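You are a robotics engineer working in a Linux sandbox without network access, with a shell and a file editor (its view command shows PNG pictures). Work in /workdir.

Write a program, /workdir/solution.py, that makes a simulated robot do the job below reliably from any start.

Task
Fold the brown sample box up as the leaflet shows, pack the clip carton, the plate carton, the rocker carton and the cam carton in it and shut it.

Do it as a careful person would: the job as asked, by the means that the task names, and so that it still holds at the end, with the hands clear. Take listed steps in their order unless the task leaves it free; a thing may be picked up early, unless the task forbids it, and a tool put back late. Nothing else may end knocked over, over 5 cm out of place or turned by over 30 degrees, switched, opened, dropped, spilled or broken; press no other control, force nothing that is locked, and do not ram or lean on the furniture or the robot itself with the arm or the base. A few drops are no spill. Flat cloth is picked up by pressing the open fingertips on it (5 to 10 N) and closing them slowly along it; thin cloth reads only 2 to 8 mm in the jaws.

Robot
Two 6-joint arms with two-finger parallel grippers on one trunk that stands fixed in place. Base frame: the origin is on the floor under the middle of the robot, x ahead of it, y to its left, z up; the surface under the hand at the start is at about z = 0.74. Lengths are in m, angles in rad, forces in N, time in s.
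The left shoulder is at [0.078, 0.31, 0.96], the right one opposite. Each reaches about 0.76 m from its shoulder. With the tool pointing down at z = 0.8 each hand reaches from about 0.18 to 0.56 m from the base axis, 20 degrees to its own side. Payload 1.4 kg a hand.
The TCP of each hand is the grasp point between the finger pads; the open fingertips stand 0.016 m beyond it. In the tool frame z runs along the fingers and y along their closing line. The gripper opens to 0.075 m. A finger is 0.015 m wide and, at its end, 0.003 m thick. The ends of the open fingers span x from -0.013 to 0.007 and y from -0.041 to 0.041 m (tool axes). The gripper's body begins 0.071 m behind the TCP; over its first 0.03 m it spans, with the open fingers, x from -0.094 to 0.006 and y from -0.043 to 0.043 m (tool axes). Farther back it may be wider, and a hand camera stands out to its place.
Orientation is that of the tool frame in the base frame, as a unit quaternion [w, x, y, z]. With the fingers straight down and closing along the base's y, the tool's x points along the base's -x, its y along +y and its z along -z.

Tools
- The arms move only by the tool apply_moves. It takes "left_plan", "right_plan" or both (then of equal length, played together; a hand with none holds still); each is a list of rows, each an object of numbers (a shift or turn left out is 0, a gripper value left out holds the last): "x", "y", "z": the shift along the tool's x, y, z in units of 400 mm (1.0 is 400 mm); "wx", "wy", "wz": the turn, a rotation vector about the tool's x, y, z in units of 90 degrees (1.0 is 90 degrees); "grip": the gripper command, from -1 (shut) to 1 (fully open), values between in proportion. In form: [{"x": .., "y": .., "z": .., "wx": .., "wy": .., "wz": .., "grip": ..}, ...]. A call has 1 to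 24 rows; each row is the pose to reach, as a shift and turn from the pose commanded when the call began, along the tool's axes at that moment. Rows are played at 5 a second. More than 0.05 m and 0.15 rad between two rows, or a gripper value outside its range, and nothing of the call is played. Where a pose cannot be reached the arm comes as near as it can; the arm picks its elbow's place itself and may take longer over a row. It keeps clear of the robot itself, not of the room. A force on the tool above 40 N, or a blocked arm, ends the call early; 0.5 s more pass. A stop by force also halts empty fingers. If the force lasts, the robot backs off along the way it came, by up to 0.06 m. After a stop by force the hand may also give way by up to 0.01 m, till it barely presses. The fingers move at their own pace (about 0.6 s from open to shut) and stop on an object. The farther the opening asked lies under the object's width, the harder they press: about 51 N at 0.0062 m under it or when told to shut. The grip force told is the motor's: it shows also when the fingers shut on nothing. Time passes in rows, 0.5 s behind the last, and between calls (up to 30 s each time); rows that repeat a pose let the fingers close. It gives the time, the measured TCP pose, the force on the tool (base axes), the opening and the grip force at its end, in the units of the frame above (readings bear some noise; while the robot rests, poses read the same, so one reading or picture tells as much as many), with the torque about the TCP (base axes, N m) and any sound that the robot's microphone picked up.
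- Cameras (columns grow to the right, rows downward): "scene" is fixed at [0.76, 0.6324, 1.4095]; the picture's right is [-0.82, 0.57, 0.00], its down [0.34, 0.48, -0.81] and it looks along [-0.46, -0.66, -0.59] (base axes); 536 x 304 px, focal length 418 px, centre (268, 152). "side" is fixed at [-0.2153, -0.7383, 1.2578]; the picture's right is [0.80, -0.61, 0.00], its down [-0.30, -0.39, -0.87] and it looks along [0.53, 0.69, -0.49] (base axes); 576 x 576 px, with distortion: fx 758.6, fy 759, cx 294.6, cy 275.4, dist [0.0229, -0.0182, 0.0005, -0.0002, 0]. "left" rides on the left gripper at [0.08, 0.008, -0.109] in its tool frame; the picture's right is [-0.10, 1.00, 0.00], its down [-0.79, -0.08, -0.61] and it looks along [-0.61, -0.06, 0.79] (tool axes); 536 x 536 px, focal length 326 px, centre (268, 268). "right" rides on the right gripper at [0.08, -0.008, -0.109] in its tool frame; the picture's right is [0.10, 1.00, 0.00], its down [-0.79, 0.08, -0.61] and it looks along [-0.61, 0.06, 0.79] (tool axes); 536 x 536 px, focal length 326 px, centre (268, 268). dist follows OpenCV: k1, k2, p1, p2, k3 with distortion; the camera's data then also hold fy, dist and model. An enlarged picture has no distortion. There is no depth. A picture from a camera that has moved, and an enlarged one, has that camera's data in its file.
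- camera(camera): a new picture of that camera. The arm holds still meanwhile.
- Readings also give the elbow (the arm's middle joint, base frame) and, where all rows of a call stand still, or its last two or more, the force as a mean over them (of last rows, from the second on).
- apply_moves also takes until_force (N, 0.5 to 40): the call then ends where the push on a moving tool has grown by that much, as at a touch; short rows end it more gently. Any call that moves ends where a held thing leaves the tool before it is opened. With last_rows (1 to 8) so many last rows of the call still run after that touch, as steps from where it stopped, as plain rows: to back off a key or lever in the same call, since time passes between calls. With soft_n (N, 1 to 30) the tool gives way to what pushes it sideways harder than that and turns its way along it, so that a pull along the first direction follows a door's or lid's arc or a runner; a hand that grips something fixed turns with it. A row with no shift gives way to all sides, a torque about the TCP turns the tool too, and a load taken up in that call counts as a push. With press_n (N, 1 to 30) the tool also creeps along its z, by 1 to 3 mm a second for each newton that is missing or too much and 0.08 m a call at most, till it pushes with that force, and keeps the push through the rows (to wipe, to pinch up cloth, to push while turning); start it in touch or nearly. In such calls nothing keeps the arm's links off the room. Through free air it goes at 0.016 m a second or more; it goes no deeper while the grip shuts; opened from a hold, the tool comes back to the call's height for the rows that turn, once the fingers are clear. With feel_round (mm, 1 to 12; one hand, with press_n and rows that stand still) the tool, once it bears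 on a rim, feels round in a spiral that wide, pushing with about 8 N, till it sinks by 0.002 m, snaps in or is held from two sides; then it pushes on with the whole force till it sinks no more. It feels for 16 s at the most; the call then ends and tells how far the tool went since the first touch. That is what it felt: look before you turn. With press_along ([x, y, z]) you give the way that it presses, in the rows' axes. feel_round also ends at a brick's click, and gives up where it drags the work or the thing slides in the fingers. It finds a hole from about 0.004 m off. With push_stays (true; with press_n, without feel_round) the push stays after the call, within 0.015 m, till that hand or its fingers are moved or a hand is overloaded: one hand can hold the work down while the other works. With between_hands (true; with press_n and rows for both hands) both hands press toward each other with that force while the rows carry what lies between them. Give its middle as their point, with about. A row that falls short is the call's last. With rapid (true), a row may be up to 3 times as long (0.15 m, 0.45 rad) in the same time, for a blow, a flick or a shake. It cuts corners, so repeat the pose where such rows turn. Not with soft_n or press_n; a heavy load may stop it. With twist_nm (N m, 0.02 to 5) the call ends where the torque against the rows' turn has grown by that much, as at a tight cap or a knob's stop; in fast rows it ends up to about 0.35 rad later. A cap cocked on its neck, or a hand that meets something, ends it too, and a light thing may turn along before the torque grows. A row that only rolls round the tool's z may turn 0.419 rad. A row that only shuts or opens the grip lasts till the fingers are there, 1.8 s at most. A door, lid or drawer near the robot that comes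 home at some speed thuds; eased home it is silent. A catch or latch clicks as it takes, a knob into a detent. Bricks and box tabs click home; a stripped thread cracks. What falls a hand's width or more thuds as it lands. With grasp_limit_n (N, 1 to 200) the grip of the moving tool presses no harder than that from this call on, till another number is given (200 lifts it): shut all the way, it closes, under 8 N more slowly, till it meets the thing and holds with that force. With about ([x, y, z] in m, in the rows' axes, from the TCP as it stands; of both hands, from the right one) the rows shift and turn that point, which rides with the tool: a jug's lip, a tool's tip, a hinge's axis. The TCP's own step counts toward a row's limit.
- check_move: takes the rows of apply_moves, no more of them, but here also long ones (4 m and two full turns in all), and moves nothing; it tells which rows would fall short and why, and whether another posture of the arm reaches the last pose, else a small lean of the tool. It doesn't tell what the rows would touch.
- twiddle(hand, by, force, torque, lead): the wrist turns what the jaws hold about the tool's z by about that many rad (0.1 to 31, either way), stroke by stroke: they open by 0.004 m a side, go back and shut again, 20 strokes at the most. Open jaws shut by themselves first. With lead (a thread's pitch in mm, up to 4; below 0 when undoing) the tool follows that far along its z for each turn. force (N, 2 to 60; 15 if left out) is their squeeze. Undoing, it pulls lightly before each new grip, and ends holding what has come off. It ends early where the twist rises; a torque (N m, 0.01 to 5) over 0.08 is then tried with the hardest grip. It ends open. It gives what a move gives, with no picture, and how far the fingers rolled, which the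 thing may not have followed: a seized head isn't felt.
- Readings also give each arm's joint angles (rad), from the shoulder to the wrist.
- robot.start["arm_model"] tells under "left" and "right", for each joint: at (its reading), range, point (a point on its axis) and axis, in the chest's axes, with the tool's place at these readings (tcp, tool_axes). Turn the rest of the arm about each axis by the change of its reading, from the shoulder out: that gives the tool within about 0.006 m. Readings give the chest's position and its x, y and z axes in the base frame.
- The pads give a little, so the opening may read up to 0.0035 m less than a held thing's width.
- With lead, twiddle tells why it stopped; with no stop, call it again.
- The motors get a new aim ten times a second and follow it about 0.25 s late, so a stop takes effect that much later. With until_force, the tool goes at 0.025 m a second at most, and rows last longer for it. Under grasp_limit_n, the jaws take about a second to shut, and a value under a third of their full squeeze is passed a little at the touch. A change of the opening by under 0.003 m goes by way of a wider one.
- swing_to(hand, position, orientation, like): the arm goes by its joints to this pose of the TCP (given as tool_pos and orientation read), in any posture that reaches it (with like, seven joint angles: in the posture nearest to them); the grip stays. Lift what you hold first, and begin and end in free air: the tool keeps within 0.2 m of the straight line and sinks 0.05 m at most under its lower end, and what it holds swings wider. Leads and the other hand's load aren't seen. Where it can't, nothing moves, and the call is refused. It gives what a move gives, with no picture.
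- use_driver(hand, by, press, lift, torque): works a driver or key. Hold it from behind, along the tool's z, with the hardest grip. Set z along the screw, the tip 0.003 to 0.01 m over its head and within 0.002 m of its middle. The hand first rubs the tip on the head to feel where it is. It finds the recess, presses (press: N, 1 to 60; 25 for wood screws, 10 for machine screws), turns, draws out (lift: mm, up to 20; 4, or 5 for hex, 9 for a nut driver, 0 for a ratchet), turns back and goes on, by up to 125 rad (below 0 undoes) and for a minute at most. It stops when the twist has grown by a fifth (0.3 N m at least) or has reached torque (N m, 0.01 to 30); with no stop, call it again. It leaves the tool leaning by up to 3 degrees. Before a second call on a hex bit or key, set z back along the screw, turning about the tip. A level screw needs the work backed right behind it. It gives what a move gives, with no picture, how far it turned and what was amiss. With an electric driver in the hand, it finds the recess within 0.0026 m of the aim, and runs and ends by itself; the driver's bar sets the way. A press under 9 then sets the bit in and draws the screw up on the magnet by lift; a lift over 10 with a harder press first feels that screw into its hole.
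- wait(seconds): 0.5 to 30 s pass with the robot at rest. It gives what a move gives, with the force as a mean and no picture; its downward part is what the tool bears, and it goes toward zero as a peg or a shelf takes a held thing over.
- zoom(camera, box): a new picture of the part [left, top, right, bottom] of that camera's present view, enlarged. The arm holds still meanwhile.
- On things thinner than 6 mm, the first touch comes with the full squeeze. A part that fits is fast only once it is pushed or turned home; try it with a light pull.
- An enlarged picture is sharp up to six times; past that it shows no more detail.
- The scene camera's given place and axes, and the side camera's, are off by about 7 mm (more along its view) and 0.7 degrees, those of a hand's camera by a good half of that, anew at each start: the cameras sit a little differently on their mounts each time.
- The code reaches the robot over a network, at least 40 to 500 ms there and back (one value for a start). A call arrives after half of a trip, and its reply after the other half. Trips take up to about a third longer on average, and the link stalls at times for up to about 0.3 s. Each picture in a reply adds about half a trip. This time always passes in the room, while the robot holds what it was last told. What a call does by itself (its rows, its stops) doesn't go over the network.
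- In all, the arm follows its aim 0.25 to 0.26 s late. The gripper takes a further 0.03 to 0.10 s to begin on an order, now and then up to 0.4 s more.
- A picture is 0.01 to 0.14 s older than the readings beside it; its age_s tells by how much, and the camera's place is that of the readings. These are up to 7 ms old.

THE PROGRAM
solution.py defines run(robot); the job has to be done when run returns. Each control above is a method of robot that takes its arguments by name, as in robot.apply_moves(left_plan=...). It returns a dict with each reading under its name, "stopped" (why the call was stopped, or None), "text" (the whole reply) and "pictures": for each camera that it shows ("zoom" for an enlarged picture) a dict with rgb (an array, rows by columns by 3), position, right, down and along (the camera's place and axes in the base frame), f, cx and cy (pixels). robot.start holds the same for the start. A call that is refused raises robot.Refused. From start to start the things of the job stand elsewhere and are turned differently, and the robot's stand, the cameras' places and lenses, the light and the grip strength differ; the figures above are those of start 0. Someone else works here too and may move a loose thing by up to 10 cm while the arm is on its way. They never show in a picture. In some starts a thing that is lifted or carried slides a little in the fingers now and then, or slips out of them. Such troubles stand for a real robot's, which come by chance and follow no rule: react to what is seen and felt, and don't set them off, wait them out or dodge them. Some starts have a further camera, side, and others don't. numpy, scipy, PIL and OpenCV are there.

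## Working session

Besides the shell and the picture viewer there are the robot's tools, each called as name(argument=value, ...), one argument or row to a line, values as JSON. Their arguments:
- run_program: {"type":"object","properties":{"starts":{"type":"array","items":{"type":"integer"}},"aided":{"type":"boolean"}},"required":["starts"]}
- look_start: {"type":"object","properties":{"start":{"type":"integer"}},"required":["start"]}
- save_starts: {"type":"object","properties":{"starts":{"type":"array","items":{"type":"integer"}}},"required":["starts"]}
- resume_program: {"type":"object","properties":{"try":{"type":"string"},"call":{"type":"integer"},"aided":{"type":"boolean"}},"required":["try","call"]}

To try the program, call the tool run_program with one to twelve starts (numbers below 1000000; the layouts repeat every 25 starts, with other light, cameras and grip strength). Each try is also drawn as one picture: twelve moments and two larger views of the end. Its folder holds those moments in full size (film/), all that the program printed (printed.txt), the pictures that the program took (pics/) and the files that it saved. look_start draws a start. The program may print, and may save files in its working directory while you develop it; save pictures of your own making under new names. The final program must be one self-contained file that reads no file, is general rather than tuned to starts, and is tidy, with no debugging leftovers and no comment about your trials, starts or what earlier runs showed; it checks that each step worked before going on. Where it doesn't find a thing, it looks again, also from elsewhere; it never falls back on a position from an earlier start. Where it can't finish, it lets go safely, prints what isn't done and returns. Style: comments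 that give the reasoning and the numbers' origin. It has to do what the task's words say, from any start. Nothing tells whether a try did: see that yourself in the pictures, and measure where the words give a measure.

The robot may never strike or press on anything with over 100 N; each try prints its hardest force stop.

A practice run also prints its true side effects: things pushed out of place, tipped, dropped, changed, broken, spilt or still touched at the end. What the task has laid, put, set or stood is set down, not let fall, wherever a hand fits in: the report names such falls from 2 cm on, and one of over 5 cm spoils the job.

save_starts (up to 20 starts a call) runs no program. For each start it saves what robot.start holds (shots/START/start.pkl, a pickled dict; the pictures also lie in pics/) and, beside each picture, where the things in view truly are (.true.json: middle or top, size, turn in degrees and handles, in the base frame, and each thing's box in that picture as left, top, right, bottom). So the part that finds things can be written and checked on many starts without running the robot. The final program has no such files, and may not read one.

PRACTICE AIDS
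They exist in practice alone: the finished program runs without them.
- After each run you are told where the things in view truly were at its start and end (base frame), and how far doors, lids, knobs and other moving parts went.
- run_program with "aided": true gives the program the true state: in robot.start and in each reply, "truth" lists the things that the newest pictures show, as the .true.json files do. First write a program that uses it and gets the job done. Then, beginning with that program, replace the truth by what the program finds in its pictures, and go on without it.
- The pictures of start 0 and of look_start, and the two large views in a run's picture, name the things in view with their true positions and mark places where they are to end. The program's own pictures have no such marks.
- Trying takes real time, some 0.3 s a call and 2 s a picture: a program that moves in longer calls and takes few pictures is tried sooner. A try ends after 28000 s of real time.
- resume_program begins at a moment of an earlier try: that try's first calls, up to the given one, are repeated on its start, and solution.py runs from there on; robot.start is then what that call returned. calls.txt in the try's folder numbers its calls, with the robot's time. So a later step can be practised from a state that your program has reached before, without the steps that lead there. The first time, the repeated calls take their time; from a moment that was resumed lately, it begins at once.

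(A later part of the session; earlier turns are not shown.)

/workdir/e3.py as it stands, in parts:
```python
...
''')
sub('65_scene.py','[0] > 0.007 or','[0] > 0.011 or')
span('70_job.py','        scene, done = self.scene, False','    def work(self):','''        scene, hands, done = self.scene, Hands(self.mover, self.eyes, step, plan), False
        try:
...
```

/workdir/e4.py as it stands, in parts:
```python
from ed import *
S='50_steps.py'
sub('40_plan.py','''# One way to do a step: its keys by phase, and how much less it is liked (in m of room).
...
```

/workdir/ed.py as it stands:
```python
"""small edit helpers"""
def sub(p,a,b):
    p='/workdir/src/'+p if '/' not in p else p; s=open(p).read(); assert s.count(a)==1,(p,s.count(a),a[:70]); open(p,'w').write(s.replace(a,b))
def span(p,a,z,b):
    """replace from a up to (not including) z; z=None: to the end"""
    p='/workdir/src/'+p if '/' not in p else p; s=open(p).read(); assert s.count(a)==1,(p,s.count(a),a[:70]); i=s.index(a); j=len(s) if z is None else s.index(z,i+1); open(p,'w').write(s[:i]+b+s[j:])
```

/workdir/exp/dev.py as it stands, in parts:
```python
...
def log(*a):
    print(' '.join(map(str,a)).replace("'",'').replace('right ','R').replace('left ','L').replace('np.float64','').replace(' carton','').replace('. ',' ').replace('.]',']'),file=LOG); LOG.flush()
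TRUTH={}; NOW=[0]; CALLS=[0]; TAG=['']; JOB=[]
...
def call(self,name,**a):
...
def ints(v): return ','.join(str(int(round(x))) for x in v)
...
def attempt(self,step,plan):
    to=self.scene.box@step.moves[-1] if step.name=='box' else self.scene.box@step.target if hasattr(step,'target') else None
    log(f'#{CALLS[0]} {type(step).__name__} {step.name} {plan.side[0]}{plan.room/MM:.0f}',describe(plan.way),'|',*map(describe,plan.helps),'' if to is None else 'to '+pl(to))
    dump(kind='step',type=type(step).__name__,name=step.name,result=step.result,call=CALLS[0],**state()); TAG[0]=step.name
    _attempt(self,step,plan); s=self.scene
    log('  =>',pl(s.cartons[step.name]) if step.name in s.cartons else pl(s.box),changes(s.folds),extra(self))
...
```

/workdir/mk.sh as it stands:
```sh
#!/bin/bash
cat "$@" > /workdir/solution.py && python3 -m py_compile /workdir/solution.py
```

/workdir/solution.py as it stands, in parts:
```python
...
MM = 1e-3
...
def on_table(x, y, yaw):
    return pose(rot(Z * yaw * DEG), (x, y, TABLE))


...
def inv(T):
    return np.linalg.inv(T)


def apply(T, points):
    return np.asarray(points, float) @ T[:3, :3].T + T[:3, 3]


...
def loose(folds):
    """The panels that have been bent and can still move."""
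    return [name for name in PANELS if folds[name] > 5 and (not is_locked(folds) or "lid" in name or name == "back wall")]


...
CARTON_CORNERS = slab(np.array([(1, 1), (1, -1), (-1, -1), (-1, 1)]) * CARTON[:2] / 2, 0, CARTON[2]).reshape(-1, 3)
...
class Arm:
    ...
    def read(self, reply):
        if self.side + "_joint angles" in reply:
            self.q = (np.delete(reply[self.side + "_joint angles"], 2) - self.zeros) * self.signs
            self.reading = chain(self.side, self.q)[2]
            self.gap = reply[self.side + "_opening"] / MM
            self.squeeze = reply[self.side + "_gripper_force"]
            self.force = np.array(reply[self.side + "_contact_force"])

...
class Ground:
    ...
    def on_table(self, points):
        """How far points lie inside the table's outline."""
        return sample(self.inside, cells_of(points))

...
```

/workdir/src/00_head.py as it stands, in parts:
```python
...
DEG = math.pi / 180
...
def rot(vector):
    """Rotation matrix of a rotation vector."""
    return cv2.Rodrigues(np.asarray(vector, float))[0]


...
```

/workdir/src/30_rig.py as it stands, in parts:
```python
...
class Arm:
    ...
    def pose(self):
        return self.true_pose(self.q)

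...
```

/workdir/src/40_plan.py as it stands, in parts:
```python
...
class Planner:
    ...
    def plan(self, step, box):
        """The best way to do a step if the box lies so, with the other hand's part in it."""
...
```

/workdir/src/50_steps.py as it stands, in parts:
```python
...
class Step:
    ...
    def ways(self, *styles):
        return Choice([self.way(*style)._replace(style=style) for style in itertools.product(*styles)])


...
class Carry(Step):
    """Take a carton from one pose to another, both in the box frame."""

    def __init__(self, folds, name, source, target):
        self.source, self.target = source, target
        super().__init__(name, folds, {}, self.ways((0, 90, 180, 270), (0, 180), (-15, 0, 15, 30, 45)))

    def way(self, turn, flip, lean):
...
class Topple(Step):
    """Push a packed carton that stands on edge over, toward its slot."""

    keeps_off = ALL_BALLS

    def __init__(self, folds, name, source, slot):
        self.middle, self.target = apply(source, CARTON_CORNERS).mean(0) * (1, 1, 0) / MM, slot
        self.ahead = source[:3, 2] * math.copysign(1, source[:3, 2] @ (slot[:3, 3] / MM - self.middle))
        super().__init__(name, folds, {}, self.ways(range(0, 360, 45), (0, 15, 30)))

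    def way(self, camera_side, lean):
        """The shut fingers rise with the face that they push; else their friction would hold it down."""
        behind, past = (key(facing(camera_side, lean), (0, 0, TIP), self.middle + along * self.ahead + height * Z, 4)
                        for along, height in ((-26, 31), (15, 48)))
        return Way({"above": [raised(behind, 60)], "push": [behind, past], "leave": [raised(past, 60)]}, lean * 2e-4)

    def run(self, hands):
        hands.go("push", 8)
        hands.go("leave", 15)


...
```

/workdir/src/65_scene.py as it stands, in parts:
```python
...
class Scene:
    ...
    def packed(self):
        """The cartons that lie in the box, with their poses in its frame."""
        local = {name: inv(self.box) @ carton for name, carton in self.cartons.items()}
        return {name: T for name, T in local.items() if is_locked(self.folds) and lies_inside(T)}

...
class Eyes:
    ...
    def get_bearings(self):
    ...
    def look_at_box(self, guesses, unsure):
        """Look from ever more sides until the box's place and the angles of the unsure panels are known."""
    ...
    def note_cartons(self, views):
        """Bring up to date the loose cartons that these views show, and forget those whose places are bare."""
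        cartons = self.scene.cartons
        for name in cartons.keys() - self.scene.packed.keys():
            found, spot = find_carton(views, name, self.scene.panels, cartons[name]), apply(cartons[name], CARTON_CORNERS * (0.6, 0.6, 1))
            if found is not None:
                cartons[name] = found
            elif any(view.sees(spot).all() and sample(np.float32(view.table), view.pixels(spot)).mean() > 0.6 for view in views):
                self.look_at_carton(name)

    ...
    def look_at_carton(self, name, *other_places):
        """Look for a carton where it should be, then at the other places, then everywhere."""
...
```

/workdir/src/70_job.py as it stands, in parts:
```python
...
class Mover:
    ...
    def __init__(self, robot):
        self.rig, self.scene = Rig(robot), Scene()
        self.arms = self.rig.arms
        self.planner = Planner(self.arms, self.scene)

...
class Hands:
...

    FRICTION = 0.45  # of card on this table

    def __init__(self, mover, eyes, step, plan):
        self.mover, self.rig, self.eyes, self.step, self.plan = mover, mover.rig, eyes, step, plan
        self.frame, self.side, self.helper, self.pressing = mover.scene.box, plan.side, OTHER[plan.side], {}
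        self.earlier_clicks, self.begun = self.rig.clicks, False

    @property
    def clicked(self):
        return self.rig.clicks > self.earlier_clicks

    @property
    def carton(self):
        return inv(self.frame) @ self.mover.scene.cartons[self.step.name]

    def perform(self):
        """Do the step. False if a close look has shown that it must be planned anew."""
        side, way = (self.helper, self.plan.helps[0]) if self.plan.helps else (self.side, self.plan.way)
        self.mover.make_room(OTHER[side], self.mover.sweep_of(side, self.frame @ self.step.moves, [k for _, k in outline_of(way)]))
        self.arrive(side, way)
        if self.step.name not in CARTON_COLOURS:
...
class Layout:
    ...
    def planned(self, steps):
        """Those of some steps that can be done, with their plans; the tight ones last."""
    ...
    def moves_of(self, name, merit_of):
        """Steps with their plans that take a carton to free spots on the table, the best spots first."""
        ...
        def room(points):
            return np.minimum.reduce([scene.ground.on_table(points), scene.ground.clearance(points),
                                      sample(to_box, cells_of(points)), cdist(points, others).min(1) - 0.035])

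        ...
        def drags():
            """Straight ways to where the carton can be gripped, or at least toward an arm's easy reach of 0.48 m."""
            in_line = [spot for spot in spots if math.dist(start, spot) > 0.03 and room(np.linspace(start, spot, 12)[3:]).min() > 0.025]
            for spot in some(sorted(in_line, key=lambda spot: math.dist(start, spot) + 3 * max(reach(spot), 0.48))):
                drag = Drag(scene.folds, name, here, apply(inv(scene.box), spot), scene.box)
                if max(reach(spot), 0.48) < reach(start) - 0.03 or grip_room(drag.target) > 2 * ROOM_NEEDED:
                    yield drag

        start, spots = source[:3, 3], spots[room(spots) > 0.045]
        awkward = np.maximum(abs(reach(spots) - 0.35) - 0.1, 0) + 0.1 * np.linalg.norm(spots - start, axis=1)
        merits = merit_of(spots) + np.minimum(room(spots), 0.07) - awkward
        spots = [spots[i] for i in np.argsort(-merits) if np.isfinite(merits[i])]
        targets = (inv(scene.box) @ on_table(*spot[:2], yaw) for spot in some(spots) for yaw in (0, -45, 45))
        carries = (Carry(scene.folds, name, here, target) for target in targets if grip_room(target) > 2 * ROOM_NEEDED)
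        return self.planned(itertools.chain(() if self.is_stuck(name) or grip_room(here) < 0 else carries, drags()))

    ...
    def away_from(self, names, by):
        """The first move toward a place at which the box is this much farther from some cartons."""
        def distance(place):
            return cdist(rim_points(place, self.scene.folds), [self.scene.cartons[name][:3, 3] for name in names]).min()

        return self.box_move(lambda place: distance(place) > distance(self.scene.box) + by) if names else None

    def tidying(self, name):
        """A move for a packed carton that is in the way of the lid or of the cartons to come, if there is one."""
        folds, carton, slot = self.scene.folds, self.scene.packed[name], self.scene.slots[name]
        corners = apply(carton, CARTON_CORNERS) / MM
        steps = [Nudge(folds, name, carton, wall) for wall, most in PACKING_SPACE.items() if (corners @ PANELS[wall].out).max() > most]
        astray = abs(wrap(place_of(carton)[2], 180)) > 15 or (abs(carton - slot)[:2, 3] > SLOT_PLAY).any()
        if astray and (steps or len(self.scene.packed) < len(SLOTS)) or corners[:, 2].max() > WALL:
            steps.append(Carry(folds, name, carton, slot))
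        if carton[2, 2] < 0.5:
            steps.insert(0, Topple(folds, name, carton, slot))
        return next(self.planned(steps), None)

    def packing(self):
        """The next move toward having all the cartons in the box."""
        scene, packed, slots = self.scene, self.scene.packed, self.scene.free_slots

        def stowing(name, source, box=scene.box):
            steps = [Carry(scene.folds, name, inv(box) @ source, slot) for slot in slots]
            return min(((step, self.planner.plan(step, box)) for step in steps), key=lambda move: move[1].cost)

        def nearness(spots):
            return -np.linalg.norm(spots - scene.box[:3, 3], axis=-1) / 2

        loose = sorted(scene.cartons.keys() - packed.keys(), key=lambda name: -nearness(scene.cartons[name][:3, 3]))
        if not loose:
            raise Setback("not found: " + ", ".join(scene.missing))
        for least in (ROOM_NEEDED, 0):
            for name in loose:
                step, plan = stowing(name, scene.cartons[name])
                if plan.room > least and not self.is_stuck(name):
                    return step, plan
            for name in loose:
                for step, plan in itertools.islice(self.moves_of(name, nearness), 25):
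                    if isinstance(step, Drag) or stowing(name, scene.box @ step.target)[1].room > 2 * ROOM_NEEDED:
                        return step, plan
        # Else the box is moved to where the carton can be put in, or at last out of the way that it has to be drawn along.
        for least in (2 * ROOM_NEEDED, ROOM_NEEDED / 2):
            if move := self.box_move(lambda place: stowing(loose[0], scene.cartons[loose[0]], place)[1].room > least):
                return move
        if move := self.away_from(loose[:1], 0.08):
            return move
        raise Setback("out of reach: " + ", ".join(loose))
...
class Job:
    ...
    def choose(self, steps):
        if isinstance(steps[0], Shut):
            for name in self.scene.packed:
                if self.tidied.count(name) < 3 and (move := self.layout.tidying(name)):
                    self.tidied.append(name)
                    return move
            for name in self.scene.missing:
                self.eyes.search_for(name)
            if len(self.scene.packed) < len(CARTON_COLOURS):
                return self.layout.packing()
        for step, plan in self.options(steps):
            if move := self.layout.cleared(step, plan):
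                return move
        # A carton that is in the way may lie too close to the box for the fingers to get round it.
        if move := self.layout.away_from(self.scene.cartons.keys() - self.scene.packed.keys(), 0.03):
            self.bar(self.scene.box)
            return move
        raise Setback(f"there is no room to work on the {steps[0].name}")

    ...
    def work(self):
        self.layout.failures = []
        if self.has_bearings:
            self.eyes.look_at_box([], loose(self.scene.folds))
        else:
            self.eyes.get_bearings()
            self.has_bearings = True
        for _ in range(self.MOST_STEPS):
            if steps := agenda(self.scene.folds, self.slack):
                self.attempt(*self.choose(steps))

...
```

```bash
cd /workdir && cat > e_tmp.py <<'E'
from ed import *
sub('70_job.py','''        start, spots = source[:3, 3], spots[room(spots) > 0.045]
''','''        start, spots = source[:3, 3], spots[room(spots) > 0.045]
        if stands_on_edge(source):
            fallen = start + np.outer((-0.021, 0.041), source[:3, 2])  # half its width beyond its bottom face or its top one
            return self.planned([Topple(scene.folds, name, here, inv(scene.box) @ on_table(*fallen[room(fallen).argmax(), :2], 0))])
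''')
sub('70_job.py','''        if carton[2, 2] < 0.5:
''','''        if stands_on_edge(carton):
''')
sub('70_job.py','''if isinstance(step, Drag) or stowing(''','''if not isinstance(step, Carry) or stowing(''')
sub('70_job.py','''            self.eyes.look_at_box([], loose(self.scene.folds))
''','''            self.eyes.look_at_box([], loose(self.scene.folds))
            for name in self.scene.unpacked:
                self.eyes.look_at_carton(name)
''')
sub('70_job.py','''self.layout.away_from(self.scene.cartons.keys() - self.scene.packed.keys(), 0.03)''','''self.layout.away_from(self.scene.unpacked, 0.03)''')
sub('70_job.py','''sorted(scene.cartons.keys() - packed.keys(), key''','''sorted(scene.unpacked, key''')
sub('70_job.py','''        scene, packed, slots = self.scene, self.scene.packed, self.scene.free_slots
''','''        scene, slots = self.scene, self.scene.free_slots
''')
sub('65_scene.py','''        for name in cartons.keys() - self.scene.packed.keys():
''','''        for name in self.scene.unpacked:
''')
sub('65_scene.py','''    @property
    def slots(self):''','''    @property
    def unpacked(self):
        return sorted(self.cartons.keys() - self.packed.keys())

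    @property
    def slots(self):''')
sub('50_steps.py','''    """Push a packed carton that stands on edge over, toward its slot."""''','''    """Push a carton that stands on edge over, toward a target."""''')
sub('50_steps.py','''    def __init__(self, folds, name, source, slot):
        self.middle, self.target = apply(source, CARTON_CORNERS).mean(0) * (1, 1, 0) / MM, slot
        self.ahead = source[:3, 2] * math.copysign(1, source[:3, 2] @ (slot[:3, 3] / MM - self.middle))
''','''    def __init__(self, folds, name, source, target):
        self.middle, self.target = apply(source, CARTON_CORNERS).mean(0) * (1, 1, 0) / MM, target
        self.ahead = source[:3, 2] * math.copysign(1, source[:3, 2] @ (target[:3, 3] / MM - self.middle))
''')
E
python3 e_tmp.py; grep -n -B2 -A6 "def lies_inside" src/*.py; grep -n "\[2, 2\]" src/*.py; awk '/^    def packing/,/^# ---/' src/70_job.py | grep -n packed; tail -n 28 runs/099_start472/solution.py | cut -c1-220; grep -v "^    " runs/099_start472/log.txt | cut -c1-150 | head -20
```

```text
src/20_box.py-121-
src/20_box.py-122-
src/20_box.py:123:def lies_inside(carton):
src/20_box.py-124-    """Whether a pose in the box frame is on the base."""
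src/20_box.py-125-    return abs(carton[:2, 3]).max() < HALF_BASE * MM
src/20_box.py-126-
src/20_box.py-127-
src/20_box.py-128-def carton_distance(centres, radii, carton):
src/20_box.py-129-    return block_distance(apply(inv(carton), centres), CARTON_CORNERS.min(0), CARTON_CORNERS.max(0)) - radii
src/20_box.py:82:        if T[2, 2] < cos(8):
12:        loose = sorted(scene.unpacked, key=lambda name: -nearness(scene.cartons[name][:3, 3]))
    log(f'end {NOW[0]:.0f}s real {time.time()-t:.0f}s calls {CALLS[0]}')
COUNT={}; T0=time.time(); BUDGET=[4200]
_attempt2=Job.attempt
def attempt2(self,step,plan):
    k=(type(step).__name__,step.name); COUNT[k]=COUNT.get(k,0)+1
    if COUNT[k]>{'Pinch':14,'Slide':12,'Shift':14,'Carry':10,'Drag':8,'Shut':4,'Roll':4}.get(k[0],5) or time.time()-T0>BUDGET[0]: raise Enough(f'too many {k}')
    _attempt2(self,step,plan)
Job.attempt=attempt2

def work(self):
    self.eyes.get_bearings(); s=self.scene
    def truth(n):
        self.mover.rig.call('camera',camera='scene'); t=TRUTH[n]; return ints(np.array(t['centre'])/MM),round(NOW[0]-t['t'])
    for axis,high in((Y,28),(X,22)):
        best=[]
        for n,c in s.cartons.items():
            here=inv(s.box)@c
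            for yaw in range(0,360,45):
                P=pose(rot(axis*85*DEG),(np.cross(Z,axis)*10+high*Z)*MM)
                st=Carry(s.folds,n,here,here@pose(rot(Z*yaw*DEG))@P); st.choice=st.ways((0,90,180,270),(0,),(-33,-37)); p=self.planner.plan(st,s.box); best.append((p.cost,n,st,p))
        _,n,st,p=min(best,key=lambda b:b[0]); log('X',p.room)
        if p.room>0:
            self.attempt(st,p); log('X stood',truth(n),s.cartons[n][:3,2].round(2))
            if s.cartons[n][2,2]<0.5:
                here=inv(s.box)@s.cartons[n]; st=Topple(s.folds,n,here,st.source); p=self.planner.plan(st,s.box)
                if p.room>0: self.attempt(st,p); log('X toppled',truth(n),s.cartons[n][:3,2].round(2),(s.box[:3,:3]@st.ahead).round(2))
Job.work=work
Job.finish=lambda self: None
box 259,-197,-36 {clip: 581,10,40, plate: 532,146,-17, rocker: 460,29,-7, cam: 388,122,13}
X -1.0
X 0.0016681197898302889
#92 Carry rocker l2 cam -61 lean 33>119 x25 | to 470,28,-98
  => 460,33,84 {} 
X stood (468,26,761, 0) [ 0.99 -0.1   0  ]
#112 Topple rocker l37 cam 135 lean 15>135 x54 | to 462,26,-8
  => 434,31,86 {} 
X toppled (434,30,750, 0) [0 0 1] [-0.99  0.1  -0  ]
end 192s real 175s calls 124
```

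```bash
cd /workdir && cat > e_tmp.py <<'E'
from ed import *
sub('20_box.py','''def carton_distance(''','''def stands_on_edge(carton):
    return carton[2, 2] < 0.5


def carton_distance(''')
E
python3 e_tmp.py; awk 'length>140' src/*.py
cat > exp/v.py <<'E'
def work(self):
    self.eyes.get_bearings(); s=self.scene
    def truth(n):
        self.mover.rig.call('camera',camera='scene'); t=TRUTH[n]; return ints(np.array(t['centre'])/MM),round(NOW[0]-t['t'])
    for axis,high in((X,22),):
        best=[]
        for n,c in s.cartons.items():
            here=inv(s.box)@c
            for yaw in range(0,360,45):
                P=pose(rot(axis*85*DEG),(np.cross(Z,axis)*10+high*Z)*MM)
                st=Carry(s.folds,n,here,here@pose(rot(Z*yaw*DEG))@P); st.choice=st.ways((0,90,180,270),(0,),(-30,-33,-37)); p=self.planner.plan(st,s.box); best.append((p.cost,n,st,p))
        _,n,st,p=min(best,key=lambda b:b[0]); log('X',p.room)
        if p.room>0:
            self.attempt(st,p); log('X stood',truth(n),s.cartons[n][:3,2].round(2))
            for name in s.unpacked: self.eyes.look_at_carton(name)
            for _ in range(2):
                mv=next(self.layout.moves_of(n,lambda sp:-np.linalg.norm(sp-s.box[:3,3],axis=-1)/2),None)
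                if mv: self.attempt(*mv); log('X then',truth(n),s.cartons[n][:3,2].round(2))
Job.work=work
Job.finish=lambda self: None
E
./mk.sh src/*.py exp/dev.py exp/aid.py exp/v.py
```

```text
(no output)
```

run_program(
  starts=[472],
  aided=true,
)

```text
start 472: the program ran to its end; ended at 224 s after 153 calls; force stops 0; side effects: none; picture: runs/104_start472/film.png
truly, at the start (base frame, m): brown sample box middle [0.259, -0.196, 0.741], turned 143.0 degrees; clip carton middle [0.58, 0.009, 0.75], turned 39.0 degrees; brown sample box inside top [0.258, -0.197, 0.743], turned 143.0 degrees; plate carton middle [0.534, 0.145, 0.75], turned 163.0 degrees; rocker carton middle [0.461, 0.028, 0.75], turned -7.0 degrees; cam carton middle [0.389, 0.122, 0.75], turned 11.0 degrees; leaflet middle [0.476, -0.288, 0.873], turned -131.0 degrees; brown sample box left front ear middle [0.399, -0.173, 0.741], turned to -0.0 degrees (shut 90.0, open 0.0); brown sample box left side middle [0.339, -0.255, 0.741], turned to 0.0 degrees (shut 90.0, open 0.0); brown sample box front wall middle [0.318, -0.116, 0.741], turned to -0.0 degrees (shut 90.0, open 0.0); brown sample box wall top middle [0.334, -0.095, 0.741], turned to -0.0 degrees (shut 90.0, open 0.0); brown sample box inner wall middle [0.349, -0.075, 0.741], turned to 0.0 degrees (shut 90.0, open 0.0); brown sample box left back ear middle [0.28, -0.334, 0.741], turned to 0.0 degrees (shut 90.0, open 0.0); brown sample box right front ear middle [0.24, -0.055, 0.741], turned to -0.0 degrees (shut 90.0, open 0.0); brown sample box back wall middle [0.2, -0.275, 0.741], turned to -0.0 degrees (shut 90.0, open 0.0); brown sample box right side middle [0.18, -0.137, 0.741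], turned to 0.0 degrees (shut 90.0, open 0.0)
truly, at the end (base frame, m): brown sample box middle [0.259, -0.196, 0.741], turned 143.0 degrees; clip carton middle [0.58, 0.009, 0.75], turned 39.0 degrees; brown sample box inside top [0.258, -0.197, 0.743], turned 143.0 degrees; plate carton middle [0.534, 0.145, 0.75], turned 163.0 degrees; rocker carton middle [0.461, 0.028, 0.75], turned -7.0 degrees; cam carton middle [0.345, 0.04, 0.75], turned -180.0 degrees; leaflet middle [0.476, -0.288, 0.873], turned -131.0 degrees; brown sample box left side middle [0.339, -0.255, 0.741], turned to 0.0 degrees (shut 90.0, open 0.0); brown sample box left back ear middle [0.28, -0.334, 0.741], turned to 0.0 degrees (shut 90.0, open 0.0); brown sample box left front ear middle [0.399, -0.173, 0.741], turned to -0.0 degrees (shut 90.0, open 0.0); brown sample box back wall middle [0.2, -0.275, 0.741], turned to -0.0 degrees (shut 90.0, open 0.0); brown sample box front wall middle [0.318, -0.116, 0.741], turned to -0.0 degrees (shut 90.0, open 0.0); brown sample box inner wall middle [0.349, -0.075, 0.741], turned to 0.0 degrees (shut 90.0, open 0.0); brown sample box right front ear middle [0.24, -0.055, 0.741], turned to -0.0 degrees (shut 90.0, open 0.0); brown sample box wall top middle [0.334, -0.095, 0.741], turned to -0.0 degrees (shut 90.0, open 0.0); brown sample box left lid wing middle [0.214, -0.406, 0.741], turned to 0.0 degrees (shut 90.0, open 0.0)
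truly, parts that move: brown sample box left front ear turns from 90 (shut) to 0 (open) degrees: -0 at the start, -0 to -0 on the way, -0 at the end; brown sample box left side turns from 90 (shut) to 0 (open) degrees: 0 at the start, 0 to 0 on the way, 0 at the end; brown sample box front wall turns from 90 (shut) to 0 (open) degrees: -0 at the start, -0 to -0 on the way, -0 at the end; brown sample box wall top turns from 90 (shut) to 0 (open) degrees: -0 at the start, -0 to -0 on the way, -0 at the end; brown sample box inner wall turns from 90 (shut) to 0 (open) degrees: 0 at the start, 0 to 0 on the way, 0 at the end; brown sample box left back ear turns from 90 (shut) to 0 (open) degrees: 0 at the start, 0 to 0 on the way, 0 at the end; brown sample box right front ear turns from 90 (shut) to 0 (open) degrees: -0 at the start, -0 to -0 on the way, -0 at the end; brown sample box back wall turns from 90 (shut) to 0 (open) degrees: -0 at the start, -0 to -0 on the way, -0 at the end
```

```bash
cd /workdir; grep -v "^    " runs/104*/log.txt | cut -c1-150 | head -40
```

```text
box 260,-197,-36 {clip: 581,7,40, plate: 533,146,-16, rocker: 462,29,-8, cam: 389,122,10}
X 0.003342884191004822
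#92 Carry cam l3 cam -44 lean 37>136 x-90 | to 391,112,-170
  => 389,130,11 {} 
X stood (390,121,761, 0) [ 0.2  -0.98  0  ]
#124 Topple cam l46 cam 90 lean 0>-180 x-101 | to 398,90,0
  => 396,89,9 {} 
X then (396,89,750, 0) [0 0 1]
#135 Carry cam l45 cam -135 lean 0>-180 x-60 | to 345,40,0
  => 346,39,0 {} 
X then (345,40,750, 0) [0 0 1]
end 223s real 154s calls 153
```

```bash
cd /workdir && cp -r src old/src_v17 && ./mk.sh src/*.py && sed -n 1,45p solution.py && grep -n -i -E "(#|\"\"\").*\b(trial|run [0-9]|starts?\b|earlier run|showed|debug|TODO|tested|was seen|turned out)" solution.py | cut -c1-170; python3 -m pyflakes solution.py 2>&1 | head; python3 - <<'E'
import ast,re
s=open('/workdir/solution.py').read(); t=ast.parse(s)
names=[n.name for n in ast.walk(t) if isinstance(n,(ast.FunctionDef,ast.ClassDef))]+[x.id for n in t.body if isinstance(n,ast.Assign) for x in ast.walk(n.targets[0]) if isinstance(x,ast.Name)]
print([n for n in set(names) if len(re.findall(r'\b'+n+r'\b',s))<2])
E
```

```text
"""Fold the sample box as its leaflet shows, pack the four cartons in it and shut it.

The arms are soft and read their poses a few degrees wrong, so the program first photographs the flat blank
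from many postures, which gives the arms' errors, the blank's place and a map of the table. Then it goes round
one loop: measure the angle of every crease with the hand cameras, take the first step of the leaflet that
these angles show to be open, plan it for both hands, do it and look again. So each step is checked, and one
that has failed or sprung back comes up anew. Where a step is out of reach, the box is slid to a better place
first; cartons that are in the way are set aside.

Lengths are in m and joint angles in rad. Places on the box and the hand are given in mm, and folds,
leans and yaws in degrees.
"""
import contextlib
import functools
import itertools
import math
import re
from collections import namedtuple

import cv2
import numpy as np
from scipy import ndimage, optimize
from scipy.spatial.distance import cdist
from scipy.spatial.transform import Rotation

MM = 1e-3
DEG = math.pi / 180
X, Y, Z = np.eye(3)
SIDES = ("right", "left")
OTHER = {"left": "right", "right": "left"}
TABLE = 0.74


class Setback(Exception):
    """A step did not go as planned; it may be tried again after a new look."""


# ---------------------------------------------------------------- poses (4 x 4 matrices)

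def sin(degrees):
    return math.sin(degrees * DEG)


def cos(degrees):
    return math.cos(degrees * DEG)
126:# Link sizes, worked out from robot.start["arm_model"]; both arms are built alike.
835:        # From a lower start the edge meets the rubber pad too squarely to slide along it.
1766:    """The numbers near a start that score best, by ever finer steps along each."""
2228:        """Where the box lies for a hand that is just above its work. It has to be about where it was seen before."""
python3.13: No module named pyflakes
[]
```

run_program(
  starts=[324,325,326,327,328,329,330,331,332,333,334,343],
)

```text
start 324: the program ran to its end; ended at 1194 s after 778 calls; force stops 0; side effects: none; picture: runs/105_start324/film.png
truly, at the start (base frame, m): brown sample box middle [0.372, -0.164, 0.741], turned 174.0 degrees; clip carton middle [0.495, 0.19, 0.75], turned 84.0 degrees; brown sample box inside top [0.372, -0.165, 0.743], turned 174.0 degrees; plate carton middle [0.369, 0.141, 0.75], turned -153.0 degrees; rocker carton middle [0.473, 0.052, 0.75], turned -147.0 degrees; cam carton middle [0.272, 0.045, 0.75], turned -78.0 degrees; brown sample box right side middle [0.273, -0.153, 0.741], turned to 0.0 degrees (shut 90.0, open 0.0); brown sample box back wall middle [0.362, -0.262, 0.741], turned to -0.0 degrees (shut 90.0, open 0.0); brown sample box front wall middle [0.383, -0.065, 0.741], turned to -0.0 degrees (shut 90.0, open 0.0); brown sample box left side middle [0.471, -0.174, 0.741], turned to 0.0 degrees (shut 90.0, open 0.0); brown sample box right back ear middle [0.263, -0.251, 0.741], turned to 0.0 degrees (shut 90.0, open 0.0); brown sample box wall top middle [0.385, -0.039, 0.741], turned to -0.0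 degrees (shut 90.0, open 0.0); brown sample box right front ear middle [0.284, -0.052, 0.741], turned to -0.0 degrees (shut 90.0, open 0.0); brown sample box left back ear middle [0.46, -0.272, 0.741], turned to 0.0 degrees (shut 90.0, open 0.0); brown sample box left front ear middle [0.481, -0.073, 0.741], turned to -0.0 degrees (shut 90.0, open 0.0); brown sample box inner wall middle [0.388, -0.014, 0.741], turned to 0.0 degrees (shut 90.0, open 0.0)
truly, at the end (base frame, m): brown sample box middle [0.325, -0.158, 0.741], turned -154.0 degrees; clip carton middle [0.369, -0.177, 0.753], turned 25.0 degrees; brown sample box inside top [0.325, -0.16, 0.743], turned -154.0 degrees; plate carton middle [0.282, -0.148, 0.753], turned -154.0 degrees; rocker carton middle [0.345, -0.121, 0.753], turned -154.0 degrees; cam carton middle [0.307, -0.207, 0.753], turned -152.0 degrees; cap nut middle [0.315, 0.4, 0.748], turned -90.0 degrees; dimmer knob middle [0.38, 0.4, 0.747], turned -90.0 degrees; cap nut middle [0.315, 0.46, 0.748], turned -90.0 degrees; brown sample box right back ear middle [0.31, -0.247, 0.764], turned to 89.3 degrees (shut 90.0, open 0.0); lamp lens middle [0.38, 0.46, 0.746], turned -90.0 degrees; brown sample box back wall middle [0.358, -0.228, 0.764], turned to 87.2 degrees (shut 90.0, open 0.0); rocker middle [0.455, 0.353, 0.747], turned -84.0 degrees; rocker middle [0.455, 0.409, 0.747], turned -94.0 degrees; brown sample box right lid wing middle [0.261, -0.194, 0.769], turned to 89.4 degrees (shut 90.0, open 0.0); rocker middle [0.455, 0.465, 0.747], turned -87.0 degrees
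truly, parts that move: brown sample box right side turns from 90 (shut) to 0 (open) degrees: 0 at the start, 0 to 104.3 on the way, 89.2 at the end; brown sample box back wall turns from 90 (shut) to 0 (open) degrees: -0 at the start, -0.2 to 87.2 on the way, 87.2 at the end; brown sample box front wall turns from 90 (shut) to 0 (open) degrees: -0 at the start, -0.2 to 91.9 on the way, 89.3 at the end; brown sample box left side turns from 90 (shut) to 0 (open) degrees: 0 at the start, 0 to 103 on the way, 89.2 at the end; brown sample box right back ear turns from 90 (shut) to 0 (open) degrees: 0 at the start, -0.2 to 172 on the way, 89.3 at the end; brown sample box wall top turns from 90 (shut) to 0 (open) degrees: -0 at the start, -0.1 to 90.4 on the way, 88.4 at the end; brown sample box right front ear turns from 90 (shut) to 0 (open) degrees: -0 at the start, -0.2 to 159.3 on the way, 89.6 at the end; brown sample box left back ear turns from 90 (shut) to 0 (open) degrees: 0 at the start, -1.4 to 172 on the way, 89.3 at the end
Setback at the left side: stopped in row 6 (right hand): the arm was blocked (hand on something outside); the commanded pose is now the measured one
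The box is folded, packed and shut.

start 325: the program ran to its end; ended at 1962 s after 1034 calls; force stops 1, the hardest at 40 N; side effects: none; picture: runs/105_start325/film.png
truly, at the start (base frame, m): brown sample box middle [0.317, -0.194, 0.741], turned 133.0 degrees; clip carton middle [0.49, -0.001, 0.75], turned 163.0 degrees; brown sample box inside top [0.315, -0.195, 0.743], turned 133.0 degrees; plate carton middle [0.35, 0.058, 0.75], turned -57.0 degrees; rocker carton middle [0.539, 0.073, 0.75], turned -168.0 degrees; cam carton middle [0.445, 0.105, 0.75], turned 134.0 degrees; brown sample box right side middle [0.25, -0.121, 0.741], turned to 0.0 degrees (shut 90.0, open 0.0); brown sample box back wall middle [0.244, -0.261, 0.741], turned to -0.0 degrees (shut 90.0, open 0.0); brown sample box front wall middle [0.39, -0.127, 0.741], turned to -0.0 degrees (shut 90.0, open 0.0); brown sample box right back ear middle [0.177, -0.188, 0.741], turned to 0.0 degrees (shut 90.0, open 0.0); brown sample box right front ear middle [0.325, -0.052, 0.741], turned to -0.0 degrees (shut 90.0, open 0.0); brown sample box wall top middle [0.409, -0.109, 0.741], turned to -0.0 degrees (shut 90.0, open 0.0); brown sample box left side middle [0.384, -0.267, 0.741], turned to 0.0 degrees (shut 90.0, open 0.0); brown sample box inner wall middle [0.428, -0.092, 0.741], turned to 0.0 degrees (shut 90.0, open 0.0); brown sample box left back ear middle [0.311, -0.333, 0.741], turned to 0.0 degrees (shut 90.0, open 0.0); brown sample box left front ear middle [0.459, -0.198, 0.741], turned to -0.0 degrees (shut 90.0, open 0.0)
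truly, at the end (base frame, m): brown sample box middle [0.359, 0.026, 0.741], turned -173.0 degrees; clip carton middle [0.322, 0.046, 0.753], turned -174.0 degrees; brown sample box inside top [0.359, 0.025, 0.743], turned -173.0 degrees; plate carton middle [0.388, 0.053, 0.753], turned 7.0 degrees; rocker carton middle [0.331, -0.01, 0.753], turned -173.0 degrees; cam carton middle [0.393, -0.003, 0.753], turned -174.0 degrees; leaflet middle [0.533, -0.297, 0.873], turned -138.0 degrees; brown sample box wall top middle [0.351, 0.099, 0.786], turned to 91.7 degrees (shut 90.0, open 0.0); brown sample box front wall middle [0.35, 0.103, 0.764], turned to 89.3 degrees (shut 90.0, open 0.0); brown sample box inner wall middle [0.351, 0.096, 0.764], turned to 87.4 degrees (shut 90.0, open 0.0); brown sample box left front ear middle [0.398, 0.105, 0.764], turned to 89.6 degrees (shut 90.0, open 0.0); brown sample box right front ear middle [0.303, 0.094, 0.764], turned to 89.6 degrees (shut 90.0, open 0.0); brown sample box lid flap middle [0.352, 0.091, 0.764], turned to 85.8 degrees (shut 90.0, open 0.0); cap nut middle [0.612, 0.308, 0.748], turned -135.0 degrees; brown sample box right back ear middle [0.317, -0.053, 0.764], turned to 89.4 degrees (shut 90.0, open 0.0); brown sample box back wall middle [0.368, -0.051, 0.764], turned to 88.0 degrees (shut 90.0, open 0.0)
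truly, parts that move: brown sample box right side turns from 90 (shut) to 0 (open) degrees: 0 at the start, 0 to 109.6 on the way, 89.5 at the end; brown sample box back wall turns from 90 (shut) to 0 (open) degrees: -0 at the start, -0.2 to 88 on the way, 88 at the end; brown sample box front wall turns from 90 (shut) to 0 (open) degrees: -0 at the start, -0.3 to 93.2 on the way, 89.3 at the end; brown sample box right back ear turns from 90 (shut) to 0 (open) degrees: 0 at the start, 0 to 172 on the way, 89.4 at the end; brown sample box right front ear turns from 90 (shut) to 0 (open) degrees: -0 at the start, -0 to 172 on the way, 89.6 at the end; brown sample box wall top turns from 90 (shut) to 0 (open) degrees: -0 at the start, -0.1 to 96.4 on the way, 91.7 at the end; brown sample box left side turns from 90 (shut) to 0 (open) degrees: 0 at the start, 0 to 112.5 on the way, 89.4 at the end; brown sample box inner wall turns from 90 (shut) to 0 (open) degrees: 0 at the start, -0.3 to 108.3 on the way, 87.4 at the end
Setback at the clip carton: the clip carton is not in the jaws
Setback at the right lid wing: stopped in row 6 (right hand): the force on the tool passed its limit at 40 N (the readings are from after the stop); the commanded pose is now the measured one
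The box is folded, packed and shut.

start 326: the program ran to its end; ended at 1462 s after 923 calls; force stops 0; side effects: none; picture: runs/105_start326/film.png
truly, at the start (base frame, m): brown sample box middle [0.363, -0.128, 0.741], turned 132.0 degrees; clip carton middle [0.607, 0.066, 0.75], turned 123.0 degrees; brown sample box inside top [0.362, -0.129, 0.743], turned 132.0 degrees; plate carton middle [0.458, 0.108, 0.75], turned -107.0 degrees; rocker carton middle [0.611, -0.043, 0.75], turned 123.0 degrees; cam carton middle [0.587, 0.16, 0.75], turned -11.0 degrees; brown sample box back wall middle [0.289, -0.194, 0.741], turned to -0.0 degrees (shut 90.0, open 0.0); brown sample box left side middle [0.429, -0.202, 0.741], turned to 0.0 degrees (shut 90.0, open 0.0); brown sample box left back ear middle [0.356, -0.268, 0.741], turned to 0.0 degrees (shut 90.0, open 0.0); brown sample box right side middle [0.297, -0.054, 0.741], turned to 0.0 degrees (shut 90.0, open 0.0); brown sample box right back ear middle [0.224, -0.12, 0.741], turned to 0.0 degrees (shut 90.0, open 0.0); brown sample box front wall middle [0.437, -0.062, 0.741], turned to -0.0 degrees (shut 90.0, open 0.0); brown sample box lid middle [0.219, -0.257, 0.741], turned to 0.0 degrees (shut 90.0, open 0.0); brown sample box left front ear middle [0.505, -0.134, 0.741], turned to -0.0 degrees (shut 90.0, open 0.0); brown sample box left lid wing middle [0.277, -0.325, 0.741], turned to 0.0 degrees (shut 90.0, open 0.0); brown sample box wall top middle [0.456, -0.045, 0.741], turned to -0.0 degrees (shut 90.0, open 0.0)
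truly, at the end (base frame, m): brown sample box middle [0.361, 0.006, 0.741], turned -180.0 degrees; clip carton middle [0.393, -0.028, 0.753], turned 178.0 degrees; brown sample box inside top [0.361, 0.005, 0.743], turned -180.0 degrees; plate carton middle [0.33, -0.025, 0.753], turned -179.0 degrees; rocker carton middle [0.389, 0.031, 0.753], turned -179.0 degrees; cam carton middle [0.33, 0.031, 0.753], turned 1.0 degrees; leaflet middle [0.611, -0.274, 0.873], turned -137.0 degrees; brown sample box wall top middle [0.36, 0.08, 0.786], turned to 92.1 degrees (shut 90.0, open 0.0); brown sample box front wall middle [0.36, 0.083, 0.764], turned to 89.4 degrees (shut 90.0, open 0.0); brown sample box right front ear middle [0.312, 0.08, 0.764], turned to 89.6 degrees (shut 90.0, open 0.0); brown sample box inner wall middle [0.36, 0.076, 0.764], turned to 87.0 degrees (shut 90.0, open 0.0); brown sample box back wall middle [0.361, -0.071, 0.764], turned to 87.8 degrees (shut 90.0, open 0.0); brown sample box lid flap middle [0.36, 0.072, 0.764], turned to 85.6 degrees (shut 90.0, open 0.0); brown sample box right back ear middle [0.31, -0.067, 0.764], turned to 89.5 degrees (shut 90.0, open 0.0); brown sample box left front ear middle [0.408, 0.08, 0.764], turned to 89.6 degrees (shut 90.0, open 0.0); brown sample box left back ear middle [0.412, -0.067, 0.764], turned to 89.5 degrees (shut 90.0, open 0.0)
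truly, parts that move: brown sample box back wall turns from 90 (shut) to 0 (open) degrees: -0 at the start, -0.3 to 87.8 on the way, 87.8 at the end; brown sample box left side turns from 90 (shut) to 0 (open) degrees: 0 at the start, 0 to 111.6 on the way, 89.5 at the end; brown sample box left back ear turns from 90 (shut) to 0 (open) degrees: 0 at the start, 0 to 172 on the way, 89.5 at the end; brown sample box right side turns from 90 (shut) to 0 (open) degrees: 0 at the start, 0 to 116.7 on the way, 89.5 at the end; brown sample box right back ear turns from 90 (shut) to 0 (open) degrees: 0 at the start, -1 to 172 on the way, 89.5 at the end; brown sample box front wall turns from 90 (shut) to 0 (open) degrees: -0 at the start, -0.1 to 92.8 on the way, 89.4 at the end; brown sample box lid turns from 90 (shut) to 0 (open) degrees: 0 at the start, -1 to 94.1 on the way, 94.1 at the end; brown sample box left front ear turns from 90 (shut) to 0 (open) degrees: -0 at the start, -0 to 167.8 on the way, 89.6 at the end
The box is folded, packed and shut.

start 327: the program ran to its end; ended at 1515 s after 955 calls; force stops 1, the hardest at 40 N; side effects: none; picture: runs/105_start327/film.png
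truly, at the start (base frame, m): brown sample box middle [0.364, -0.184, 0.741], turned 180.0 degrees; clip carton middle [0.63, 0.226, 0.75], turned 122.0 degrees; brown sample box inside top [0.364, -0.186, 0.743], turned 180.0 degrees; plate carton middle [0.537, 0.124, 0.75], turned -75.0 degrees; rocker carton middle [0.395, 0.051, 0.75], turned -22.0 degrees; cam carton middle [0.465, 0.154, 0.75], turned -69.0 degrees; brown sample box front wall middle [0.365, -0.085, 0.741], turned to -0.0 degrees (shut 90.0, open 0.0); module grid middle [0.37, 0.58, 0.744], turned -89.0 degrees; brown sample box right front ear middle [0.266, -0.082, 0.741], turned to -0.0 degrees (shut 90.0, open 0.0); brown sample box wall top middle [0.365, -0.059, 0.741], turned to -0.0 degrees (shut 90.0, open 0.0); brown sample box right side middle [0.265, -0.183, 0.741], turned to -0.0 degrees (shut 90.0, open 0.0); brown sample box inner wall middle [0.365, -0.033, 0.741], turned to 0.0 degrees (shut 90.0, open 0.0); cap nut middle [0.365, 0.41, 0.748], turned -90.0 degrees; lamp lens middle [0.43, 0.41, 0.746], turned -90.0 degrees; back box middle [0.485, 0.58, 0.774], turned -90.0 degrees; brown sample box left front ear middle [0.464, -0.083, 0.741], turned to -0.0 degrees (shut 90.0, open 0.0)
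truly, at the end (base frame, m): brown sample box middle [0.343, -0.195, 0.741], turned -165.0 degrees; clip carton middle [0.306, -0.179, 0.753], turned 15.0 degrees; brown sample box inside top [0.344, -0.196, 0.743], turned -165.0 degrees; plate carton middle [0.379, -0.215, 0.753], turned -164.0 degrees; rocker carton middle [0.323, -0.235, 0.753], turned 16.0 degrees; cam carton middle [0.364, -0.164, 0.753], turned -164.0 degrees; brown sample box right back ear middle [0.313, -0.279, 0.764], turned to 89.4 degrees (shut 90.0, open 0.0); brown sample box back wall middle [0.364, -0.27, 0.764], turned to 87.3 degrees (shut 90.0, open 0.0); dimmer knob middle [0.43, 0.35, 0.747], turned -90.0 degrees; lamp lens middle [0.43, 0.41, 0.746], turned -90.0 degrees; brown sample box lid middle [0.345, -0.202, 0.784], turned to 94.5 degrees (shut 90.0, open 0.0); brown sample box left back ear middle [0.412, -0.252, 0.764], turned to 89.4 degrees (shut 90.0, open 0.0); brown sample box right lid wing middle [0.275, -0.218, 0.767], turned to 90.9 degrees (shut 90.0, open 0.0); brown sample box right side middle [0.269, -0.215, 0.764], turned to 89.5 degrees (shut 90.0, open 0.0); rocker middle [0.505, 0.359, 0.747], turned -94.0 degrees; rocker middle [0.505, 0.415, 0.747], turned -87.0 degrees
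truly, parts that move: brown sample box front wall turns from 90 (shut) to 0 (open) degrees: -0 at the start, -0.2 to 93.3 on the way, 89.4 at the end; brown sample box right front ear turns from 90 (shut) to 0 (open) degrees: -0 at the start, -2.8 to 165.2 on the way, 89.6 at the end; brown sample box wall top turns from 90 (shut) to 0 (open) degrees: -0 at the start, -0.2 to 97.5 on the way, 92.1 at the end; brown sample box right side turns from 90 (shut) to 0 (open) degrees: -0 at the start, -0 to 108.3 on the way, 89.5 at the end; brown sample box inner wall turns from 90 (shut) to 0 (open) degrees: 0 at the start, 0 to 109.2 on the way, 87 at the end; brown sample box left front ear turns from 90 (shut) to 0 (open) degrees: -0 at the start, -0 to 164.9 on the way, 89.6 at the end; brown sample box right back ear turns from 90 (shut) to 0 (open) degrees: 0 at the start, -2.7 to 172 on the way, 89.4 at the end; brown sample box back wall turns from 90 (shut) to 0 (open) degrees: -0 at the start, -0.3 to 87.3 on the way, 87.3 at the end
Setback at the right lid wing: stopped in row 3 (right hand): the force on the tool passed its limit at 40 N (the readings are from after the stop); the commanded pose is now the measured one
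Setback at the clip carton: the clip carton is not in the jaws
The box is folded, packed and shut.

start 328: the program ran to its end; ended at 1762 s after 1003 calls; force stops 0; side effects: none; picture: runs/105_start328/film.png
truly, at the start (base frame, m): brown sample box middle [0.295, -0.117, 0.741], turned 119.0 degrees; clip carton middle [0.612, -0.006, 0.75], turned 136.0 degrees; brown sample box inside top [0.294, -0.118, 0.743], turned 119.0 degrees; plate carton middle [0.389, 0.11, 0.75], turned -55.0 degrees; rocker carton middle [0.489, 0.144, 0.75], turned 148.0 degrees; cam carton middle [0.522, 0.076, 0.75], turned 50.0 degrees; brown sample box left side middle [0.343, -0.204, 0.741], turned to 0.0 degrees (shut 90.0, open 0.0); brown sample box front wall middle [0.382, -0.069, 0.741], turned to -0.0 degrees (shut 90.0, open 0.0); brown sample box back wall middle [0.208, -0.164, 0.741], turned to -0.0 degrees (shut 90.0, open 0.0); brown sample box right side middle [0.247, -0.03, 0.741], turned to 0.0 degrees (shut 90.0, open 0.0); brown sample box wall top middle [0.405, -0.057, 0.741], turned to -0.0 degrees (shut 90.0, open 0.0); brown sample box right front ear middle [0.337, 0.019, 0.741], turned to -0.0 degrees (shut 90.0, open 0.0); brown sample box left front ear middle [0.432, -0.155, 0.741], turned to -0.0 degrees (shut 90.0, open 0.0); brown sample box left back ear middle [0.256, -0.251, 0.741], turned to 0.0 degrees (shut 90.0, open 0.0); brown sample box inner wall middle [0.427, -0.044, 0.741], turned to 0.0 degrees (shut 90.0, open 0.0); brown sample box right back ear middle [0.161, -0.077, 0.741], turned to 0.0 degrees (shut 90.0, open 0.0)
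truly, at the end (base frame, m): brown sample box middle [0.396, 0.099, 0.741], turned -149.0 degrees; clip carton middle [0.413, 0.136, 0.753], turned -150.0 degrees; brown sample box inside top [0.397, 0.098, 0.743], turned -149.0 degrees; plate carton middle [0.387, 0.053, 0.753], turned 31.0 degrees; rocker carton middle [0.357, 0.106, 0.753], turned -148.0 degrees; cam carton middle [0.441, 0.089, 0.753], turned 31.0 degrees; leaflet middle [0.447, -0.388, 0.873], turned -137.0 degrees; brown sample box wall top middle [0.358, 0.162, 0.786], turned to 92.5 degrees (shut 90.0, open 0.0); brown sample box left front ear middle [0.4, 0.187, 0.764], turned to 89.6 degrees (shut 90.0, open 0.0); brown sample box front wall middle [0.357, 0.165, 0.764], turned to 89.4 degrees (shut 90.0, open 0.0); brown sample box inner wall middle [0.36, 0.159, 0.764], turned to 86.6 degrees (shut 90.0, open 0.0); brown sample box lid flap middle [0.363, 0.155, 0.763], turned to 84.7 degrees (shut 90.0, open 0.0); brown sample box right front ear middle [0.317, 0.137, 0.764], turned to 89.6 degrees (shut 90.0, open 0.0); brown sample box left side middle [0.462, 0.138, 0.764], turned to 89.5 degrees (shut 90.0, open 0.0); brown sample box left lid wing middle [0.46, 0.132, 0.766], turned to 89.9 degrees (shut 90.0, open 0.0); brown sample box lid middle [0.4, 0.093, 0.784], turned to 94.9 degrees (shut 90.0, open 0.0)
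truly, parts that move: brown sample box left side turns from 90 (shut) to 0 (open) degrees: 0 at the start, 0 to 119.6 on the way, 89.5 at the end; brown sample box front wall turns from 90 (shut) to 0 (open) degrees: -0 at the start, -0.1 to 94.1 on the way, 89.4 at the end; brown sample box back wall turns from 90 (shut) to 0 (open) degrees: -0 at the start, -0.3 to 87.3 on the way, 87.3 at the end; brown sample box right side turns from 90 (shut) to 0 (open) degrees: 0 at the start, 0 to 107.9 on the way, 89.5 at the end; brown sample box wall top turns from 90 (shut) to 0 (open) degrees: -0 at the start, -0 to 97 on the way, 92.5 at the end; brown sample box right front ear turns from 90 (shut) to 0 (open) degrees: -0 at the start, -0 to 167.6 on the way, 89.6 at the end; brown sample box left front ear turns from 90 (shut) to 0 (open) degrees: -0 at the start, -0.2 to 169.3 on the way, 89.6 at the end; brown sample box left back ear turns from 90 (shut) to 0 (open) degrees: 0 at the start, -0.3 to 172 on the way, 89.4 at the end
The box is folded, packed and shut.

start 329: the program ran to its end; ended at 1514 s after 999 calls; force stops 1, the hardest at 40 N; side effects: none; picture: runs/105_start329/film.png
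truly, at the start (base frame, m): brown sample box middle [0.409, -0.086, 0.741], turned 156.0 degrees; clip carton middle [0.741, -0.04, 0.75], turned 171.0 degrees; brown sample box inside top [0.409, -0.088, 0.743], turned 156.0 degrees; plate carton middle [0.606, 0.015, 0.75], turned 131.0 degrees; rocker carton middle [0.612, -0.086, 0.75], turned -23.0 degrees; cam carton middle [0.654, 0.162, 0.75], turned -26.0 degrees; brown sample box right front ear middle [0.361, 0.047, 0.741], turned to -0.0 degrees (shut 90.0, open 0.0); brown sample box inner wall middle [0.472, 0.051, 0.741], turned to 0.0 degrees (shut 90.0, open 0.0); brown sample box right back ear middle [0.279, -0.135, 0.741], turned to 0.0 degrees (shut 90.0, open 0.0); brown sample box wall top middle [0.461, 0.028, 0.741], turned to -0.0 degrees (shut 90.0, open 0.0); brown sample box right lid wing middle [0.247, -0.228, 0.741], turned to 0.0 degrees (shut 90.0, open 0.0); brown sample box back wall middle [0.369, -0.177, 0.741], turned to -0.0 degrees (shut 90.0, open 0.0); brown sample box front wall middle [0.45, 0.004, 0.741], turned to -0.0 degrees (shut 90.0, open 0.0); brown sample box lid middle [0.33, -0.262, 0.741], turned to 0.0 degrees (shut 90.0, open 0.0); brown sample box right side middle [0.319, -0.045, 0.741], turned to 0.0 degrees (shut 90.0, open 0.0); brown sample box left back ear middle [0.459, -0.217, 0.741], turned to 0.0 degrees (shut 90.0, open 0.0)
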